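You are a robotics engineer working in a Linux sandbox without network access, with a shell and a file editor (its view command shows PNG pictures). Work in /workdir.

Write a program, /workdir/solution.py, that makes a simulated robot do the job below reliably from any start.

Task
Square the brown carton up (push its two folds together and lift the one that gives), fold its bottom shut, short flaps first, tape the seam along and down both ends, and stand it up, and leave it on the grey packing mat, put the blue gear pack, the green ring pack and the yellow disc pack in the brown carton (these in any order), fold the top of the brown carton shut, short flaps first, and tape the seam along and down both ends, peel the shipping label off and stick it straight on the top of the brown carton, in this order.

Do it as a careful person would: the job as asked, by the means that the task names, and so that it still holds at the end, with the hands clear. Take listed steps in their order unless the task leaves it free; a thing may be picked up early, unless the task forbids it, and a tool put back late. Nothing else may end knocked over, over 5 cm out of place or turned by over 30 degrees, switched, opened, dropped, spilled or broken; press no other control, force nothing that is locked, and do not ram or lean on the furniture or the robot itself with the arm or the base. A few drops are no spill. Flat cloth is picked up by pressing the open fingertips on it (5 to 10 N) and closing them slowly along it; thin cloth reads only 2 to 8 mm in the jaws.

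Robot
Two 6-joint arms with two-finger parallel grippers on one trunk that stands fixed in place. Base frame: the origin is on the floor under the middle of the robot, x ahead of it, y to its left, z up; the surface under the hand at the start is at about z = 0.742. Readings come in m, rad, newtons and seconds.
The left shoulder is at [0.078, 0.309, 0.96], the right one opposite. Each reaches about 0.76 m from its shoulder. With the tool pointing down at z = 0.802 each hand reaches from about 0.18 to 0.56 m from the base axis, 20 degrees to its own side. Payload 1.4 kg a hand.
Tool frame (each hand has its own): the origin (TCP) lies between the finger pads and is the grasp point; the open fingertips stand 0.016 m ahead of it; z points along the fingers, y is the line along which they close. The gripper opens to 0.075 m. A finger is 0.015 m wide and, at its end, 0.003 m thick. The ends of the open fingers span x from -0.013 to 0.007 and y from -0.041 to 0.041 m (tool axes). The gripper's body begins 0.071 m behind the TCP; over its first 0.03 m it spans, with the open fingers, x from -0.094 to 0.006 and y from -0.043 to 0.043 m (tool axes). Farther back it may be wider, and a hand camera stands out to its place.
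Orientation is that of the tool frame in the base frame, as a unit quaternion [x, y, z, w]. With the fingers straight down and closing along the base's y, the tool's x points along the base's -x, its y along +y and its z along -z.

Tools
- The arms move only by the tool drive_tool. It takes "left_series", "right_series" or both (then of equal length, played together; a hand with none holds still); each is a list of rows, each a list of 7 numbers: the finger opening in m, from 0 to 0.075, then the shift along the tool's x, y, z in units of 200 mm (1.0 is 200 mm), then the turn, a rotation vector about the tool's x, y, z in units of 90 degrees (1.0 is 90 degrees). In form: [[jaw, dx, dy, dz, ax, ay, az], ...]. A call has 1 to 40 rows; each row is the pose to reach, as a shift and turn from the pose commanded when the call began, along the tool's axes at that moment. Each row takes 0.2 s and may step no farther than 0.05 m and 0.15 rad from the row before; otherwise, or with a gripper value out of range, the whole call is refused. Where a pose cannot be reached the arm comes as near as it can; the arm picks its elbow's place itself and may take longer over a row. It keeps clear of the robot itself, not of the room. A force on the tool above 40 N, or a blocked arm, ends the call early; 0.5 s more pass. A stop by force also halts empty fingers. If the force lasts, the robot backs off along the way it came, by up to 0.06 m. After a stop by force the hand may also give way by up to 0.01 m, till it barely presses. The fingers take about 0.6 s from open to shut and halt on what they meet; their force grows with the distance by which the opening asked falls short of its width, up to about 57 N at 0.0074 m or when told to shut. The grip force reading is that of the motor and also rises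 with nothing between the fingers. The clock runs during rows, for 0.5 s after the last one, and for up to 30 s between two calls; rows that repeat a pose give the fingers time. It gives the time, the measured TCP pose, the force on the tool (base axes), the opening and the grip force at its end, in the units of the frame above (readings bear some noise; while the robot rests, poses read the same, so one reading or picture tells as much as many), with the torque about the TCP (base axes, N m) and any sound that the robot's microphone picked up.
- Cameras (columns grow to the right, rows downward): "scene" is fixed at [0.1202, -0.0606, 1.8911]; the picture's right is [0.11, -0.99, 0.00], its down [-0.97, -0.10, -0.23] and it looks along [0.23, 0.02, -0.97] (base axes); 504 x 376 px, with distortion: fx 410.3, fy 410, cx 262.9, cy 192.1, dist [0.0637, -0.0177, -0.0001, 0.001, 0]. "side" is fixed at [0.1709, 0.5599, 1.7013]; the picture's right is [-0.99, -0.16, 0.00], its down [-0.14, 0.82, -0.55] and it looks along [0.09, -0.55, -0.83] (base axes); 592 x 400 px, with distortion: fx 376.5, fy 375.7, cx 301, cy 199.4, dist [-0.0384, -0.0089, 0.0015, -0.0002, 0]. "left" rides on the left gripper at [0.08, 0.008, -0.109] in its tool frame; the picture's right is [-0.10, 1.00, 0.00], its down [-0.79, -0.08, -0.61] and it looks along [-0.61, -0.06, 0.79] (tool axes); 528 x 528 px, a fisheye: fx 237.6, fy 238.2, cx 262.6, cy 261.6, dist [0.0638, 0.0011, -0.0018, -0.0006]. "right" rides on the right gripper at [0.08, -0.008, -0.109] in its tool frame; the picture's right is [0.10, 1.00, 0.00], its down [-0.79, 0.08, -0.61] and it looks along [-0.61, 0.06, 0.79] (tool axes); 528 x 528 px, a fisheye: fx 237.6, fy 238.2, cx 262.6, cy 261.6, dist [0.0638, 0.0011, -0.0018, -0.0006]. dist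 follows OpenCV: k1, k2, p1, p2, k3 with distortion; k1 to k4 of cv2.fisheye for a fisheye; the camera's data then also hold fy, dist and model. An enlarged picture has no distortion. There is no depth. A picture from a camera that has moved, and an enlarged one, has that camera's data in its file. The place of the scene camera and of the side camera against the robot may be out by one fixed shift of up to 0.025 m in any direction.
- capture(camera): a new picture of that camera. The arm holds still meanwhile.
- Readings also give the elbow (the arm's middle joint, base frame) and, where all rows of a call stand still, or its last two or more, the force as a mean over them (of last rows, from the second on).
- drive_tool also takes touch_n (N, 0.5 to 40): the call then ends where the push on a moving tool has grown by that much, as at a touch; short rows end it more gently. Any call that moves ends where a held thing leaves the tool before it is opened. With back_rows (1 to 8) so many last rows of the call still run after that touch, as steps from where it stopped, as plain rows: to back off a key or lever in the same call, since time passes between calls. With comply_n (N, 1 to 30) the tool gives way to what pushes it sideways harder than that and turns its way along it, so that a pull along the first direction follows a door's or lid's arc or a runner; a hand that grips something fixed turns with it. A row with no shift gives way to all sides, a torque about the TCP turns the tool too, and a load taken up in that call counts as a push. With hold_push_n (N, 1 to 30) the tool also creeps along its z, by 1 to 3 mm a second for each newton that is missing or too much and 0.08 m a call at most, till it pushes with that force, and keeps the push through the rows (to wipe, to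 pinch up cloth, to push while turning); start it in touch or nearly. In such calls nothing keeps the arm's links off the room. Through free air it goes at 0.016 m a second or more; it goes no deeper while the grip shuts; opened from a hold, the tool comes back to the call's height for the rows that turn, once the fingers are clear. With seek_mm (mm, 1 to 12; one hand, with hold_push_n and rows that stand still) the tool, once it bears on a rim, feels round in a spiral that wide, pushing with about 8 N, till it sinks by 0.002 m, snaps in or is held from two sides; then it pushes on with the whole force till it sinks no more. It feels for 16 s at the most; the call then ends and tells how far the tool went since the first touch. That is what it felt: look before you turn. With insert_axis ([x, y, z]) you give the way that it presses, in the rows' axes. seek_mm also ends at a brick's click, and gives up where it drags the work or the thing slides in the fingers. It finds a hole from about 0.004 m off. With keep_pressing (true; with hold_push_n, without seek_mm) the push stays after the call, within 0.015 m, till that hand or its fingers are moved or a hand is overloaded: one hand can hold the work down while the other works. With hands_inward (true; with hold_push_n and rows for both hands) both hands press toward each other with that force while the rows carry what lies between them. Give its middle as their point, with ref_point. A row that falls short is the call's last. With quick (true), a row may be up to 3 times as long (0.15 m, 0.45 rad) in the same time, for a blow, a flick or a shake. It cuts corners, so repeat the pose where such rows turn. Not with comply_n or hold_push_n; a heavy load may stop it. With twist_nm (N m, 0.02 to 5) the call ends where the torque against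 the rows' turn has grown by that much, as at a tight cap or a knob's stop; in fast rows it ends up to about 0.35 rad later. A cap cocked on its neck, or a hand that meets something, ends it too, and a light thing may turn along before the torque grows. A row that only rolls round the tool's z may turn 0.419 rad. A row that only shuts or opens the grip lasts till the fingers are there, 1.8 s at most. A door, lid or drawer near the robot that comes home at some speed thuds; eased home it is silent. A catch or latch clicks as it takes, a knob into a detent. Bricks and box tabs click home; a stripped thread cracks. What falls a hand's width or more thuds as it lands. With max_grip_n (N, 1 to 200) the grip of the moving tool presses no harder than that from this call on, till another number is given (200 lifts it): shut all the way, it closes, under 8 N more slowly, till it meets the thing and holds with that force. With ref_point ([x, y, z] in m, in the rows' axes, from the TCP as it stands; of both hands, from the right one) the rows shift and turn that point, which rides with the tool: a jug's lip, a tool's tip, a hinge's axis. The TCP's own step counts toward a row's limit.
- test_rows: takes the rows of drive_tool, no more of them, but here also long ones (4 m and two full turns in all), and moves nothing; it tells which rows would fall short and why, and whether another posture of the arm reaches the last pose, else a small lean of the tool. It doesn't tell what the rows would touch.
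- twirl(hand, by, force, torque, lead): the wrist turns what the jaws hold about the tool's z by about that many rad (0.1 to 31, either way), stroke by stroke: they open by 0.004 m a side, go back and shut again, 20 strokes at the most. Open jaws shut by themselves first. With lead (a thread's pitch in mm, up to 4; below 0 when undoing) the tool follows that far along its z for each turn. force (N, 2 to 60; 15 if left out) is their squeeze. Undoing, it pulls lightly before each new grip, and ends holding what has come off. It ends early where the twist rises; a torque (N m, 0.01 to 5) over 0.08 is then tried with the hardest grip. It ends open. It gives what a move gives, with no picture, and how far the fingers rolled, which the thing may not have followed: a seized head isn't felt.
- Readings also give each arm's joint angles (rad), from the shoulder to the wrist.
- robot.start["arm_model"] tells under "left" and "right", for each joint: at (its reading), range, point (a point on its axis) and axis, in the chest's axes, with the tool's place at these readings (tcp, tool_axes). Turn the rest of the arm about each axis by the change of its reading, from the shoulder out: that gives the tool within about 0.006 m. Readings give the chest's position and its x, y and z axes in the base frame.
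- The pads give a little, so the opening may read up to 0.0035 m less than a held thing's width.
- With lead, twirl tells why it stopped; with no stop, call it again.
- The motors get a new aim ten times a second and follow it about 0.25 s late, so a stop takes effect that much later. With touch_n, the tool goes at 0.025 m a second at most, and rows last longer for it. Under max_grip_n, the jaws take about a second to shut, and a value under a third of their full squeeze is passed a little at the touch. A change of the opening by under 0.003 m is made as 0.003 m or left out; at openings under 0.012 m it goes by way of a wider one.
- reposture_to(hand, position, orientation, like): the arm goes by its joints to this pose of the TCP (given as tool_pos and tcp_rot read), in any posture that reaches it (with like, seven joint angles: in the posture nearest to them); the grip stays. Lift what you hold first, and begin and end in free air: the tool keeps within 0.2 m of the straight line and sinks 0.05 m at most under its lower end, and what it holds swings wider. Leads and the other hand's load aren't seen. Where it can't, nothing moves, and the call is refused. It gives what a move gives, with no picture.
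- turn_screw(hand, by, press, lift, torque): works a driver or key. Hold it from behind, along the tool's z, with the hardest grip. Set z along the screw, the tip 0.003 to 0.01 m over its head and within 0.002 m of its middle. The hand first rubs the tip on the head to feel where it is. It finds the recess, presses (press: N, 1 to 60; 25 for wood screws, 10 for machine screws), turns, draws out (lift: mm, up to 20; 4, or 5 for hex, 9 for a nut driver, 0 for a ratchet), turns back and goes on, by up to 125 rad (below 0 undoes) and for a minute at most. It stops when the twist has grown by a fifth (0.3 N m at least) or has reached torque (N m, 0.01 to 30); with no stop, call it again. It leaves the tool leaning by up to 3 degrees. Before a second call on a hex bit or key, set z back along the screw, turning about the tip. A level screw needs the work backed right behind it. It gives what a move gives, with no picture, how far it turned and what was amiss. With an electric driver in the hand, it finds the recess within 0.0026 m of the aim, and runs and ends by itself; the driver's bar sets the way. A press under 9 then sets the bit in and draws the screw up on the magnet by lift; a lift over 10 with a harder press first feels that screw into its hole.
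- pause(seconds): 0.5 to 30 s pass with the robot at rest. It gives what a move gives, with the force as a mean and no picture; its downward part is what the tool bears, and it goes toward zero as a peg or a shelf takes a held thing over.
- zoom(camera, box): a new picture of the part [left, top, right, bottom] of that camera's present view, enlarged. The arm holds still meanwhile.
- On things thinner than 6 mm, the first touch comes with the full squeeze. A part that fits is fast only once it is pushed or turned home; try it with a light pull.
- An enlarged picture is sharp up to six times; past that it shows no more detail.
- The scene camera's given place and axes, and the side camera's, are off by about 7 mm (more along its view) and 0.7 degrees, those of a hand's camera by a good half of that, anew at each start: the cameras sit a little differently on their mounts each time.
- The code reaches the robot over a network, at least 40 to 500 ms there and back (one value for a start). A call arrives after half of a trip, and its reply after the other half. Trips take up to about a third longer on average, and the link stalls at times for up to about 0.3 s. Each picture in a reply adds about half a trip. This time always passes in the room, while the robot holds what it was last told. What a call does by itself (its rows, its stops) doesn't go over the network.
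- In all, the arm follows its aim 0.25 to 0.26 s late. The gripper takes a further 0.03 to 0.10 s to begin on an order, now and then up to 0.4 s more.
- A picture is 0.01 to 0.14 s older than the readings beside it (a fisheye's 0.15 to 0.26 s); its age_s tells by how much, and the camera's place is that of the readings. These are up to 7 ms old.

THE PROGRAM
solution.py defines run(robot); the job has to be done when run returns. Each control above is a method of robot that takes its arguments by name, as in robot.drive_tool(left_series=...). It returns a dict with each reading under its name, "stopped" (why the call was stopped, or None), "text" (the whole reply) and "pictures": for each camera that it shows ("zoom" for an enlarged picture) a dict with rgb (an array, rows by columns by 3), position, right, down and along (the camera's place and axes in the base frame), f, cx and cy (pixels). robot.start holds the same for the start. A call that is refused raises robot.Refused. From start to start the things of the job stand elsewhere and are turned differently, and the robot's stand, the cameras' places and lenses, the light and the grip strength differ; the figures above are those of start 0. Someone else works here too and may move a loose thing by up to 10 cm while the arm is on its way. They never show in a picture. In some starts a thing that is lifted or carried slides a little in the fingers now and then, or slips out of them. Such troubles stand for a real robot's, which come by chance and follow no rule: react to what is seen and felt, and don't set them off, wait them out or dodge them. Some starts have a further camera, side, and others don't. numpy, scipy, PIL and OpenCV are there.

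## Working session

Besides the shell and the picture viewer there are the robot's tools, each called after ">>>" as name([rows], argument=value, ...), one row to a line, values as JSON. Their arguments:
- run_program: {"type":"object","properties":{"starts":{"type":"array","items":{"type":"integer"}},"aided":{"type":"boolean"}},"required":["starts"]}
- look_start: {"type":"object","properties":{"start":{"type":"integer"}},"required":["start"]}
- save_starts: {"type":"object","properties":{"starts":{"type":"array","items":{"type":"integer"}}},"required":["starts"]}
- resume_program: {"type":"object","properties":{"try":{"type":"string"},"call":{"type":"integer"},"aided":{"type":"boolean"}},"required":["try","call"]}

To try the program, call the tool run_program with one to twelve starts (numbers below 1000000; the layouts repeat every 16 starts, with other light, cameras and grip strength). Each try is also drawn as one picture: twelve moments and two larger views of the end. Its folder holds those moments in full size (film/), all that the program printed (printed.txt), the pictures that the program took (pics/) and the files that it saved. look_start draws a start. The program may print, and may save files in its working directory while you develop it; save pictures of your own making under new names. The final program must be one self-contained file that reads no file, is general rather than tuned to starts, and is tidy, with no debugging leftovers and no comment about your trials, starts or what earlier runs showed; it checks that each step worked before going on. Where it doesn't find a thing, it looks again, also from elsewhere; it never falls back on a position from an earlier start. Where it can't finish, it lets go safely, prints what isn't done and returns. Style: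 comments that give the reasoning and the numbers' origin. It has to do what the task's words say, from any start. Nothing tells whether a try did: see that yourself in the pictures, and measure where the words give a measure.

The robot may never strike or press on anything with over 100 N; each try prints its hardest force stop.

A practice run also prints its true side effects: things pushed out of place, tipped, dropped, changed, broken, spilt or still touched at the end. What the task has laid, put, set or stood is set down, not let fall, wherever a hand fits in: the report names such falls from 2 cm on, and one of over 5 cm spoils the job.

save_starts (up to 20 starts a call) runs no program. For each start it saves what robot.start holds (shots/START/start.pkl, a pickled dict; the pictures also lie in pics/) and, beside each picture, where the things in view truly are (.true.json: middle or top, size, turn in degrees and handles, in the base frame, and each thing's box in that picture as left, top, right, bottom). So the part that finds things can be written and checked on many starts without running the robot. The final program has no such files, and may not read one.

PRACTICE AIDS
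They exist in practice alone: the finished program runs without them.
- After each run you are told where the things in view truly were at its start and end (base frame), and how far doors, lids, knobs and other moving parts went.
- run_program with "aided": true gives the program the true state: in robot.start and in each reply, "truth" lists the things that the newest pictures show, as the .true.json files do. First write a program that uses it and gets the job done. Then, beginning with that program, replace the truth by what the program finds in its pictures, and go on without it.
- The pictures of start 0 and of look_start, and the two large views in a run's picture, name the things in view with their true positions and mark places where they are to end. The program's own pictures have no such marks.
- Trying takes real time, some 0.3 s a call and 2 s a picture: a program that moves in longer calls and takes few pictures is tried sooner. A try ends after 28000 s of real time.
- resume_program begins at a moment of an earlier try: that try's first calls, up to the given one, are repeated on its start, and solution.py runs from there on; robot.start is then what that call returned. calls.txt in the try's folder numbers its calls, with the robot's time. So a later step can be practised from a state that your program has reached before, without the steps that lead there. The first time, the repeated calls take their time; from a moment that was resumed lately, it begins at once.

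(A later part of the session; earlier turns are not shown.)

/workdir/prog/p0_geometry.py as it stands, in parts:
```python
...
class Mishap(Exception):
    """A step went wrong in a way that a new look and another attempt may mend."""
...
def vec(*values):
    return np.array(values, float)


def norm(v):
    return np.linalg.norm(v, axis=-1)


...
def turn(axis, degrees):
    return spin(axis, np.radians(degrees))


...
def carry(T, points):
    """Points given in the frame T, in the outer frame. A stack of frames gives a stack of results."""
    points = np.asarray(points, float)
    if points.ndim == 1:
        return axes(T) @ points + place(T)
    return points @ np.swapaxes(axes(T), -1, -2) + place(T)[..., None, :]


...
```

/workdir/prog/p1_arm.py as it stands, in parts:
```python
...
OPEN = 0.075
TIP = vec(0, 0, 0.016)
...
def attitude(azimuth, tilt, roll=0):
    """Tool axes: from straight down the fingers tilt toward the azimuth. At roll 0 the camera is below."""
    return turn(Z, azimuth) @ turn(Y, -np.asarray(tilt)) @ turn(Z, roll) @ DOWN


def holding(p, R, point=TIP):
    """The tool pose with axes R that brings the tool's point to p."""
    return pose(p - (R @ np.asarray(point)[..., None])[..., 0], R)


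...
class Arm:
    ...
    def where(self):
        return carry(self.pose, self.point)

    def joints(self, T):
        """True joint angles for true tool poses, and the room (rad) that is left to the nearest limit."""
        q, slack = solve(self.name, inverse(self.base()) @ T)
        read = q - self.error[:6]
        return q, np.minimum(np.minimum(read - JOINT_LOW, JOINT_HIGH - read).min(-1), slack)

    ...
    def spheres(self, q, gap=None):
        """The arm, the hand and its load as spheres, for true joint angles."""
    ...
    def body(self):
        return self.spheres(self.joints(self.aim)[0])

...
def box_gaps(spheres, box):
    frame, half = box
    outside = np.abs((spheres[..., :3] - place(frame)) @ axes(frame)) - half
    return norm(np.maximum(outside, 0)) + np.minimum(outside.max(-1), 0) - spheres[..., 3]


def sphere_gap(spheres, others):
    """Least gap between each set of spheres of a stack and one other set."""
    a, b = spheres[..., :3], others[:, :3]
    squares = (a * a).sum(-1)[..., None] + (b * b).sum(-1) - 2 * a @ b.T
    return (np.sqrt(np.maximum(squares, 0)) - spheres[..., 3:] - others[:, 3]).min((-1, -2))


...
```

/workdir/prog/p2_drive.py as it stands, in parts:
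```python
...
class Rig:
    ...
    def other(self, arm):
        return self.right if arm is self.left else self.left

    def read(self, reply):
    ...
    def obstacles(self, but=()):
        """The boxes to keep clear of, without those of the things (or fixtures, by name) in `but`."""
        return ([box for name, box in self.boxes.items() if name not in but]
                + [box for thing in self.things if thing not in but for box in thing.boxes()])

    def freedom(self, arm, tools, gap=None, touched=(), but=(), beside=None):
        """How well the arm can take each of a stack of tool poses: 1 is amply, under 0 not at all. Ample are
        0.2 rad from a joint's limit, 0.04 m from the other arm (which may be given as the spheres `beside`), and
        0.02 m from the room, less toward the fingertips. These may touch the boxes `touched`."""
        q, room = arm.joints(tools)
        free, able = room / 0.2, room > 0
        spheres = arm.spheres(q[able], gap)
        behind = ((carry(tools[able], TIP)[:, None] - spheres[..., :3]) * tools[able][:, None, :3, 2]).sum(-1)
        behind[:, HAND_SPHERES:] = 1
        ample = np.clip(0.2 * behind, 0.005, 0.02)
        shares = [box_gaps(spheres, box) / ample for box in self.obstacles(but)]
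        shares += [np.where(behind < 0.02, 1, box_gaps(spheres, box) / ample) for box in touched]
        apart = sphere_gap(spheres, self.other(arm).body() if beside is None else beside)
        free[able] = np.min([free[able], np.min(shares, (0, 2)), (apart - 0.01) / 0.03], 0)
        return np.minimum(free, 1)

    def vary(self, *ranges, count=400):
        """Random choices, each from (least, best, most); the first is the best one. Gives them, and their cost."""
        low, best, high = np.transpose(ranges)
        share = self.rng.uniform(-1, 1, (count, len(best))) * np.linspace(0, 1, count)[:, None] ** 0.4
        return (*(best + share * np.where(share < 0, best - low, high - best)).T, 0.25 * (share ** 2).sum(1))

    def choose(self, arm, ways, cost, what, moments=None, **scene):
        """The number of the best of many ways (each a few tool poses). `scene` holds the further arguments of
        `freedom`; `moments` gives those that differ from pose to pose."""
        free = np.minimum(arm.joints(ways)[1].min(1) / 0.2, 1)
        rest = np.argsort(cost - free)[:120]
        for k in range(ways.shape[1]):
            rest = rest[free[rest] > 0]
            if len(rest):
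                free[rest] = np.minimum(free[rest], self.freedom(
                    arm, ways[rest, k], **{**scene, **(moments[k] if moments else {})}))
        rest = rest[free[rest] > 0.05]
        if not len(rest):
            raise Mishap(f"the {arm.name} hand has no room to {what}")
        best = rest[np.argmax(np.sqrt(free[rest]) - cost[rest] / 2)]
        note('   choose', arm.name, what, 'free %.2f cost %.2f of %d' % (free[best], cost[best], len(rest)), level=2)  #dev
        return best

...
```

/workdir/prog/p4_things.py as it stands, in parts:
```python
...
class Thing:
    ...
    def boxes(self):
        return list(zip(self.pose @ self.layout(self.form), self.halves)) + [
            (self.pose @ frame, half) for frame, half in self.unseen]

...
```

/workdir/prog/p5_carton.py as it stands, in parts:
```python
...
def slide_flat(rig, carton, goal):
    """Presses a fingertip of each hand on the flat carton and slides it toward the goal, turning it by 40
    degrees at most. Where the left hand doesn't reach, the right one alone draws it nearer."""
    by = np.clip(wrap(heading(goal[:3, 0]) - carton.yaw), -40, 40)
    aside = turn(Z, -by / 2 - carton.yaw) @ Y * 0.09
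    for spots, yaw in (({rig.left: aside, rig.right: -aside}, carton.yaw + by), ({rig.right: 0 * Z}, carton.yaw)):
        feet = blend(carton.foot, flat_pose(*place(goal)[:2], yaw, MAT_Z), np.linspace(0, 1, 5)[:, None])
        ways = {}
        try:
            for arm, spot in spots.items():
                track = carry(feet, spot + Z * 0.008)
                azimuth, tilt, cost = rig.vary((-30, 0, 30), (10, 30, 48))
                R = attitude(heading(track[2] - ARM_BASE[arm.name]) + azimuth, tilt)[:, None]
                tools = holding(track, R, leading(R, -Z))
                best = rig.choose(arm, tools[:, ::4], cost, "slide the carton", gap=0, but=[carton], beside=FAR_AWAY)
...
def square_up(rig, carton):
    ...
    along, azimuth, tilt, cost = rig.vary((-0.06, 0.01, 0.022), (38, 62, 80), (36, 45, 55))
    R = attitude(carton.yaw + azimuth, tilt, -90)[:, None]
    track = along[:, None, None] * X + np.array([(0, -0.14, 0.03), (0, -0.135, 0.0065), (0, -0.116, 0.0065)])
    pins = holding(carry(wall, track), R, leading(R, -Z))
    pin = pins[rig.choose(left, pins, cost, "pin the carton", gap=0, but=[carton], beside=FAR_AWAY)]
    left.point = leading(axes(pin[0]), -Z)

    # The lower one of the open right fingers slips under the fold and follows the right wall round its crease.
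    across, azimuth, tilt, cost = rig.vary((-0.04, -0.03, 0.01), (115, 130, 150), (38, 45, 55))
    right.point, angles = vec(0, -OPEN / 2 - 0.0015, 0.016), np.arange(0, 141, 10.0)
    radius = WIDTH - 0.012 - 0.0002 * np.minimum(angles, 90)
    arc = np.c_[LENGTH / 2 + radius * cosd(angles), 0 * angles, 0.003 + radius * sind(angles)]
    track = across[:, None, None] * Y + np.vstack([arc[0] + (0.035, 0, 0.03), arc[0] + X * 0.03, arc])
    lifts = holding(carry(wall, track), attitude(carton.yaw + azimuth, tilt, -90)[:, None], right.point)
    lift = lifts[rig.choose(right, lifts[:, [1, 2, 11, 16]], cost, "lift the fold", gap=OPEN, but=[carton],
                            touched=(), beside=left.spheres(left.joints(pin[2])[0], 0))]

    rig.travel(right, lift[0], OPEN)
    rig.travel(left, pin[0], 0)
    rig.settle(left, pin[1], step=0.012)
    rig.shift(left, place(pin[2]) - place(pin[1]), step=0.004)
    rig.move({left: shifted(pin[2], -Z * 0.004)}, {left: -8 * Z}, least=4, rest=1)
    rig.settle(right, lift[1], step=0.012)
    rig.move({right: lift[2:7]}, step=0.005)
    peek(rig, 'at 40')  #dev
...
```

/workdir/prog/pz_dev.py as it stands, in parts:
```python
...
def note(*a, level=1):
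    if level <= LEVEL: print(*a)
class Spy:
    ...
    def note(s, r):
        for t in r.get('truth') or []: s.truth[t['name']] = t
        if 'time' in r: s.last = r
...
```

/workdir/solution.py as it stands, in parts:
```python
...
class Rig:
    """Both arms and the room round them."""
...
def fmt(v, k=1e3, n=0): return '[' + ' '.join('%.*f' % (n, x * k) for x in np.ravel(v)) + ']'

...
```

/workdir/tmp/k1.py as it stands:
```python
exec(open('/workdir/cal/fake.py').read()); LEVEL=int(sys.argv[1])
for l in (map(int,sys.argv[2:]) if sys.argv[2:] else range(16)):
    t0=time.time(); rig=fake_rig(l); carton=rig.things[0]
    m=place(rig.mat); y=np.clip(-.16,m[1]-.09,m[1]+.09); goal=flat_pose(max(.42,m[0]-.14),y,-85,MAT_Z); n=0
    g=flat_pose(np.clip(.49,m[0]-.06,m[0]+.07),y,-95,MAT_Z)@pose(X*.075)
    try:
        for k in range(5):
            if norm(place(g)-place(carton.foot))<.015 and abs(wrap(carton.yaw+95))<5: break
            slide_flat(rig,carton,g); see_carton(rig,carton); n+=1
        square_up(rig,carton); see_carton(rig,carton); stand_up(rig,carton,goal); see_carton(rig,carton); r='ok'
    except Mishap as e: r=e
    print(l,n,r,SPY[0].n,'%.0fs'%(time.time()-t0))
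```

```bash
cd /workdir && cat >> cal/fake.py <<'E'
def why(rig,arm,ways,cost,what,moments=None,**sc):
    K=ways.shape[1]; S=lambda k:{**sc,**(moments[k] if moments else {})}
    f=np.array([rig.freedom(arm,ways[:,k],**S(k)) for k in range(K)]); i=np.argmax(f.min(0)-.01*cost); o=[]
    for k in range(K):
        s=S(k); q,room=arm.joints(ways[i,k]); sp=arm.spheres(q,s.get('gap')); but=s.get('but',())
        d={n:box_gaps(sp,b) for n,b in rig.boxes.items() if n not in but and n!='table'}; d['table']=box_gaps(sp,rig.boxes['table'])[56:]
        d.update({t.name+str(j):box_gaps(sp,b) for t in rig.things if t not in but for j,b in enumerate(t.boxes())})
        far=norm(sp[:,:3]-carry(ways[i,k],TIP))>.04
        d.update({'T%d'%j:np.where(far,box_gaps(sp,b),1) for j,b in enumerate(s.get('touched',()))})
        n=min(d,key=lambda n:d[n].min()); other=s.get('beside'); other=rig.other(arm).body() if other is None else other
        o.append('%.1f(room %.2f %s#%d %.0f arm %.0f)'%(f[k,i],room,n,d[n].argmin(),d[n].min()*1e3,min(sphere_gap(sp,other),.999)*1e3))
    print('   why',what,*o)
_choose=Rig.choose
def choose(rig,arm,ways,cost,what,*a,**k):
    try: return _choose(rig,arm,ways,cost,what,*a,**k)
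    except Mishap:
        if LEVEL>0: why(rig,arm,ways,cost,what,*a,**k)
        raise
Rig.choose=choose
E
python3 tmp/k1.py 1 0 1 3 5 10 | grep -v choose
```

```text
   why lift the fold -0.7(room 0.80 gun6#55 -11 arm 173) 0.4(room 0.71 gun5#55 8 arm 145) 1.0(room 0.58 crossbar#75 165 arm 53) 0.4(room 0.51 table#0 137 arm 23)
0 1 the right hand has no room to lift the fold 10 1s
   why lift the fold -0.1(room 0.80 gun5#38 -1 arm 150) 0.4(room 0.83 gun5#55 16 arm 122) 1.0(room 0.78 gun5#55 170 arm 48) 1.0(room 0.65 table#0 137 arm 46)
1 1 the right hand has no room to lift the fold 10 1s
   why lift the fold 0.3(room 0.98 gun8#55 5 arm 150) 0.4(room 0.92 gun7#38 25 arm 123) 1.0(room 0.86 gun5#55 154 arm 62) 1.0(room 0.66 table#0 146 arm 57)
3 1 the right hand has no room to lift the fold 10 1s
   why slide the carton -2.0(room -0.39 table#19 18 arm 999) 0.0(room 0.01 table#19 18 arm 999)
   why slide the carton -0.0(room -0.01 table#19 21 arm 999) -0.3(room -0.06 table#19 21 arm 999)
   why slide the carton 0.0(room 0.00 table#19 20 arm 999) -0.2(room -0.04 table#19 20 arm 999)
   why slide the carton -0.0(room -0.00 table#19 21 arm 999) -0.3(room -0.05 table#19 21 arm 999)
   why slide the carton 0.2(room 0.04 table#19 19 arm 999) -0.0(room -0.01 table#19 19 arm 999)
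   flap gap 3.0
5 5 ok 63 2s
   why lift the fold -0.5(room 0.96 gun8#54 -7 arm 154) -0.5(room 0.97 gun8#55 -7 arm 127) 1.0(room 0.90 gun6#55 124 arm 63) 1.0(room 0.71 table#0 146 arm 60)
10 1 the right hand has no room to lift the fold 10 1s
```

```bash
cd /workdir && python3 - <<'E'
s=open('prog/p5_carton.py').read()
s=s.replace('''    aside = turn(Z, -by / 2 - carton.yaw) @ Y * 0.09
''','''    aside = turn(Z, -by / 2 - carton.yaw) @ Y
    aside /= (np.abs(aside[:2]) / (0.14, 0.09)).max()       # well inside its outline
''')
s=s.replace('''    across, azimuth, tilt, cost = rig.vary((-0.04, -0.03, 0.01), (115, 130, 150), (38, 45, 55))
    right.point, angles = vec(0, -OPEN / 2 - 0.0015, 0.016), np.arange(0, 141, 10.0)
''','''    across, azimuth, tilt, cost = rig.vary((-0.04, -0.03, 0.04), (110, 130, 160), (35, 45, 55), count=800)
    side, angles = np.arange(800) % 2 * 2 - 1, np.arange(0, 141, 10.0)
    lower = np.outer(side, Y) * (OPEN / 2 + 0.0015) + TIP
''')
s=s.replace('''    lifts = holding(carry(wall, track), attitude(carton.yaw + azimuth, tilt, -90)[:, None], right.point)
    lift = lifts[rig.choose(right, lifts[:, [1, 2, 11, 16]], cost, "lift the fold", gap=OPEN, but=[carton],
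                            touched=(), beside=left.spheres(left.joints(pin[2])[0], 0))]
''','''    lifts = holding(carry(wall, track), attitude(carton.yaw + azimuth, tilt, 90 * side)[:, None], lower[:, None])
    best = rig.choose(right, lifts[:, [1, 2, 11, 16]], cost, "lift the fold", gap=OPEN, but=[carton],
                      beside=left.spheres(left.joints(pin[2])[0], 0))
    lift, right.point = lifts[best], lower[best]
    note('   lifter', side[best], fmt([across[best] * 1e3, azimuth[best], tilt[best]], 1))  #dev
''')
s=s.replace("arc[0] + (0.035, 0, 0.03), arc[0] + X * 0.03, arc]","arc[0] + (0.022, 0, 0.03), arc[0] + X * 0.022, arc]")
open('prog/p5_carton.py','w').write(s)
E
sed -i 's/y=np.clip(-.16,m\[1\]-.09,m\[1\]+.09)/y=np.clip(-.12,m[1]-.09,m[1]+.09)/' tmp/k1.py; python3 tmp/k1.py 2 | grep -v 'flap gap\|slide' | cut -c1-220 | awk '{ if ($1=="choose") printf "%s %s/%s; ", $3,$(NF-4),$(NF-2); else if ($1=="lifter") printf "%s ", $0; else print }'
```

```text
pin 0.67/0.06;    why lift the fold 0.5(room 0.88 gun2#53 14 arm 177) 0.5(room 0.90 gun1#54 33 arm 173) 1.0(room 0.91 leaflet#27 155 arm 128) 1.0(room 1.06 leaflet#27 123 arm 84)
0 1 the right hand has no room to lift the fold 10 1s
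pin 1.00/0.00;    why lift the fold 0.4(room 0.37 gun2#53 7 arm 119) 0.4(room 0.50 gun2#54 26 arm 118) 1.0(room 0.76 crossbar#86 157 arm 119) 1.0(room 0.98 leaflet#27 133 arm 99)
1 1 the right hand has no room to lift the fold 10 1s
pin 0.67/0.06;    why lift the fold 0.5(room 0.69 gun2#53 14 arm 140) 0.5(room 0.77 gun1#54 33 arm 137) 1.0(room 0.80 leaflet#27 155 arm 128) 1.0(room 1.01 leaflet#27 123 arm 86)
2 1 the right hand has no room to lift the fold 10 1s
pin 1.00/0.00; lift 0.42/0.00;    lifter -1 [-29 131 44] stand 0.91/0.48; 3 1 ok 31 2s
pin 1.00/0.00; lift 0.42/0.00;    lifter -1 [-29 131 44] stand 0.75/0.33; 4 1 ok 31 3s
pin 1.00/0.00; lift 0.42/0.01;    lifter -1 [-30 130 44] stand 0.65/0.27; 5 2 ok 39 2s
pin 0.74/0.06;    why lift the fold 0.5(room 0.78 gun3#52 19 arm 156) 0.5(room 0.85 gun2#53 39 arm 152) 1.0(room 0.82 leaflet#55 151 arm 120) 1.0(room 1.04 leaflet#55 120 arm 84)
6 3 the right hand has no room to lift the fold 26 1s
pin 1.00/0.00; lift 0.42/0.00;    lifter -1 [-29 131 44] stand 0.47/0.37; 7 1 ok 31 3s
pin 0.67/0.06;    why lift the fold 0.4(room 0.86 gun1#53 8 arm 206) 0.4(room 0.87 gun2#53 27 arm 202) 1.0(room 0.97 leaflet#27 152 arm 133) 1.0(room 1.08 leaflet#27 121 arm 88)
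8 1 the right hand has no room to lift the fold 10 1s
pin 1.00/0.00;    why lift the fold 0.4(room 0.68 gun2#53 7 arm 156) 0.4(room 0.79 gun2#54 26 arm 153) 1.0(room 0.88 crossbar#86 161 arm 126) 1.0(room 1.03 leaflet#27 133 arm 97)
9 1 the right hand has no room to lift the fold 10 1s
pin 1.00/0.00;    why lift the fold 0.5(room 0.88 gun8#55 8 arm 140) 0.5(room 0.84 gun7#38 26 arm 122) 1.0(room 0.72 gun5#55 154 arm 69) 1.0(room 0.51 table#0 149 arm 58)
10 1 the right hand has no room to lift the fold 10 1s
pin 1.00/0.00;    why lift the fold 0.4(room 0.68 gun2#53 7 arm 156) 0.4(room 0.79 gun2#54 26 arm 153) 1.0(room 0.88 crossbar#86 161 arm 126) 1.0(room 1.03 leaflet#27 133 arm 97)
11 1 the right hand has no room to lift the fold 10 1s
pin 1.00/0.00; lift 0.42/0.00;    lifter -1 [-29 131 44] stand 0.50/0.17; 12 1 ok 32 2s
pin 1.00/0.00; lift 0.42/0.00;    lifter -1 [-29 131 44] stand 0.91/0.48; 13 1 ok 31 2s
pin 0.67/0.06;    why lift the fold 0.5(room 0.69 gun2#53 14 arm 140) 0.5(room 0.77 gun1#54 33 arm 137) 1.0(room 0.80 leaflet#27 155 arm 128) 1.0(room 1.01 feeder1#21 121 arm 86)
14 1 the right hand has no room to lift the fold 10 1s
pin 0.67/0.06;    why lift the fold 0.5(room 0.88 gun2#53 14 arm 177) 0.5(room 0.90 gun1#54 33 arm 173) 1.0(room 0.91 leaflet#27 155 arm 128) 1.0(room 1.06 feeder1#22 108 arm 84)
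15 1 the right hand has no room to lift the fold 10 1s
```

```bash
cd /workdir && python3 - <<'E'
s=open('prog/p2_drive.py').read()
a=s.index('        free = np.minimum(arm.joints(ways)'); b=s.index("        note('   choose'")
s=s[:a]+'''        def merit():
            return np.where(free > 0.1, np.sqrt(np.abs(free)) - cost / 2, -np.inf)

        # Reach is quick to check and bounds the merit, so only the promising ways are checked against the room.
        free, checked = np.minimum(arm.joints(ways)[1].min(1) / 0.2, 1), np.zeros(len(ways), bool)
        while not checked[merit().argmax()] and merit().max() > -np.inf:
            some = np.argsort(np.where(checked, np.inf, -merit()))[:60]
            checked[some] = True
            for k in range(ways.shape[1]):
                some = some[free[some] > 0.1]
                if len(some):
                    free[some] = np.minimum(free[some], self.freedom(
                        arm, ways[some, k], **{**scene, **(moments[k] if moments else {})}))
        best = merit().argmax()
        if free[best] <= 0.1:
            raise Mishap(f"the {arm.name} hand has no room to {what}")
'''+s[b:]
s=s.replace("'free %.2f cost %.2f of %d' % (free[best], cost[best], len(rest))","'free %.2f cost %.2f of %d' % (free[best], cost[best], checked.sum())")
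s=s.replace('''        shares = [box_gaps(spheres, box) / ample for box in self.obstacles(but)]
        shares += [np.where(behind < 0.02, 1, box_gaps(spheres, box) / ample) for box in touched]
''','''        shares = [box_gaps(spheres, box) / ample for box in self.obstacles([*but, "table"])]
        shares += [np.where(behind < 0.02, 1, box_gaps(spheres, box) / ample)
                   for box in [*touched, self.boxes["table"]]]
''').replace("These may touch the boxes `touched`.","These may touch the table and `touched`.")
open('prog/p2_drive.py','w').write(s)
E
cat > short.sh <<'E'
#!/bin/bash
grep -v 'flap gap\|slide' | cut -c1-260 | awk '{ if ($1=="choose") printf "%s.%s %s/%s; ", substr($2,1,1),$3,$(NF-4),$(NF-2); else if ($1=="lifter") printf "%s ", $0; else print }'
E
chmod +x short.sh; python3 tmp/k1.py 2 | ./short.sh
```

```text
l.pin 1.00/0.12; r.lift 1.00/0.35;    lifter -1 [29 148 39] r.stand 0.50/0.29; 0 1 ok 32 3s
l.pin 1.00/0.00; r.lift 0.76/0.29;    lifter -1 [-36 112 44] r.stand 0.49/0.26; 1 1 ok 32 2s
l.pin 1.00/0.12; r.lift 1.00/0.35;    lifter -1 [29 148 39] r.stand 0.40/0.18; 2 1 ok 32 9s
l.pin 1.00/0.00; r.lift 1.00/0.01;    lifter -1 [-30 127 45] r.stand 0.91/0.48; 3 1 ok 31 2s
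l.pin 1.00/0.00; r.lift 1.00/0.00;    lifter -1 [-25 128 45] r.stand 0.75/0.33; 4 1 ok 31 1s
l.pin 1.00/0.00; r.lift 1.00/0.00;    lifter -1 [-30 130 45] r.stand 0.65/0.27; 5 2 ok 39 1s
l.pin 1.00/0.12; r.lift 1.00/0.42;    lifter -1 [28 148 37] r.stand 0.39/0.14; 6 2 ok 40 2s
l.pin 1.00/0.00; r.lift 1.00/0.00;    lifter -1 [-30 128 44] r.stand 0.47/0.37; 7 1 ok 31 3s
l.pin 1.00/0.12; r.lift 0.53/0.35;    lifter -1 [37 150 47] r.stand 0.64/0.32; 8 1 ok 32 2s
l.pin 1.00/0.00; r.lift 0.76/0.29;    lifter -1 [-36 112 44] r.stand 0.50/0.17; 9 1 ok 32 2s
l.pin 1.00/0.00; r.lift 0.44/0.29;    lifter -1 [-36 112 44] r.stand 0.91/0.48; 10 1 ok 31 1s
l.pin 1.00/0.00; r.lift 0.76/0.29;    lifter -1 [-36 112 44] r.stand 0.50/0.17; 11 1 ok 32 2s
l.pin 1.00/0.00; r.lift 1.00/0.00;    lifter -1 [-30 128 44] r.stand 0.50/0.17; 12 1 ok 32 2s
l.pin 1.00/0.00; r.lift 1.00/0.01;    lifter -1 [-30 127 45] r.stand 0.91/0.48; 13 1 ok 31 2s
l.pin 1.00/0.12; r.lift 1.00/0.35;    lifter -1 [29 148 39] r.stand 0.40/0.18; 14 1 ok 32 9s
l.pin 1.00/0.12; r.lift 1.00/0.35;    lifter -1 [29 148 39] r.stand 0.50/0.29; 15 1 ok 32 3s
```

```bash
cd /workdir && ls && wc -l prog/*.py && cat mk2.sh && cat exp/f2.py && cat tmp/k1.py
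```

```text
__pycache__
cal
exp
lastm.sh
lib.py
lib2.py
mk.sh
mk2.sh
mont.py
pics
prog
rect.py
runs
short.sh
shots
solution.py
src
start0
tmp
  130 prog/p0_geometry.py
  274 prog/p1_arm.py
  184 prog/p2_drive.py
  365 prog/p3_vision.py
  266 prog/p4_things.py
  141 prog/p5_carton.py
   58 prog/pz_dev.py
 1418 total
#!/bin/bash
# mk2.sh [exp file]: builds solution.py from prog/ (with the dev part and the experiment if one is given)
cd /workdir
if [ -z "$1" ]; then cat prog/p[0-9]_*.py | grep -v '#dev$' > solution.py; else cat prog/p[0-9]_*.py prog/pz_dev.py "$@" > solution.py; fi
python3 -m py_compile solution.py; date

def run(robot):
    global LEVEL; LEVEL=2
    spy=Spy(robot); rig=Rig(spy); views=get_bearings(rig)
    carton=Carton(); things=[carton,new_gun(),new_feeder()]+[new_pack(c) for c in PACK_SIZES]
    for t in things: print(t.name,'%.2f'%find_anywhere(t,views,rig.mat),end='; ')
    face_flat_right(carton,nearest_views(views,place(carton.pose),6)); rig.things=things; del rig.boxes['unseen']
    report(rig,carton,[],(carton.pose,0)); mark(rig,'found')
    m=place(rig.mat); W=np.clip(vec(.43,-.16),m[:2]-(.075,.09),m[:2]+(.075,.09)); goal=flat_pose(*W,-85,MAT_Z)
    for k in range(5):
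        g=goal@pose(X*.075)
        if norm(place(g)-place(carton.foot))<.025 and abs(wrap(carton.yaw+85))<8: break
        slide_flat(rig,carton,g); see_carton(rig,carton,.02,8,.5,(1,)*4)
    mark(rig,'slid'); square_up(rig,carton); see_carton(rig,carton,shear=8); mark(rig,'squared')
    stand_up(rig,carton,goal); see_carton(rig,carton,.015); mark(rig,'stood')
exec(open('/workdir/cal/fake.py').read()); LEVEL=int(sys.argv[1])
for l in (map(int,sys.argv[2:]) if sys.argv[2:] else range(16)):
    t0=time.time(); rig=fake_rig(l); carton=rig.things[0]
    m=place(rig.mat); y=np.clip(-.12,m[1]-.09,m[1]+.09); goal=flat_pose(max(.42,m[0]-.14),y,-85,MAT_Z); n=0
    g=flat_pose(np.clip(.49,m[0]-.06,m[0]+.07),y,-95,MAT_Z)@pose(X*.075)
    try:
        for k in range(5):
            if norm(place(g)-place(carton.foot))<.015 and abs(wrap(carton.yaw+95))<5: break
            slide_flat(rig,carton,g); see_carton(rig,carton); n+=1
        square_up(rig,carton); see_carton(rig,carton); stand_up(rig,carton,goal); see_carton(rig,carton); r='ok'
    except Mishap as e: r=e
    print(l,n,r,SPY[0].n,'%.0fs'%(time.time()-t0))
```

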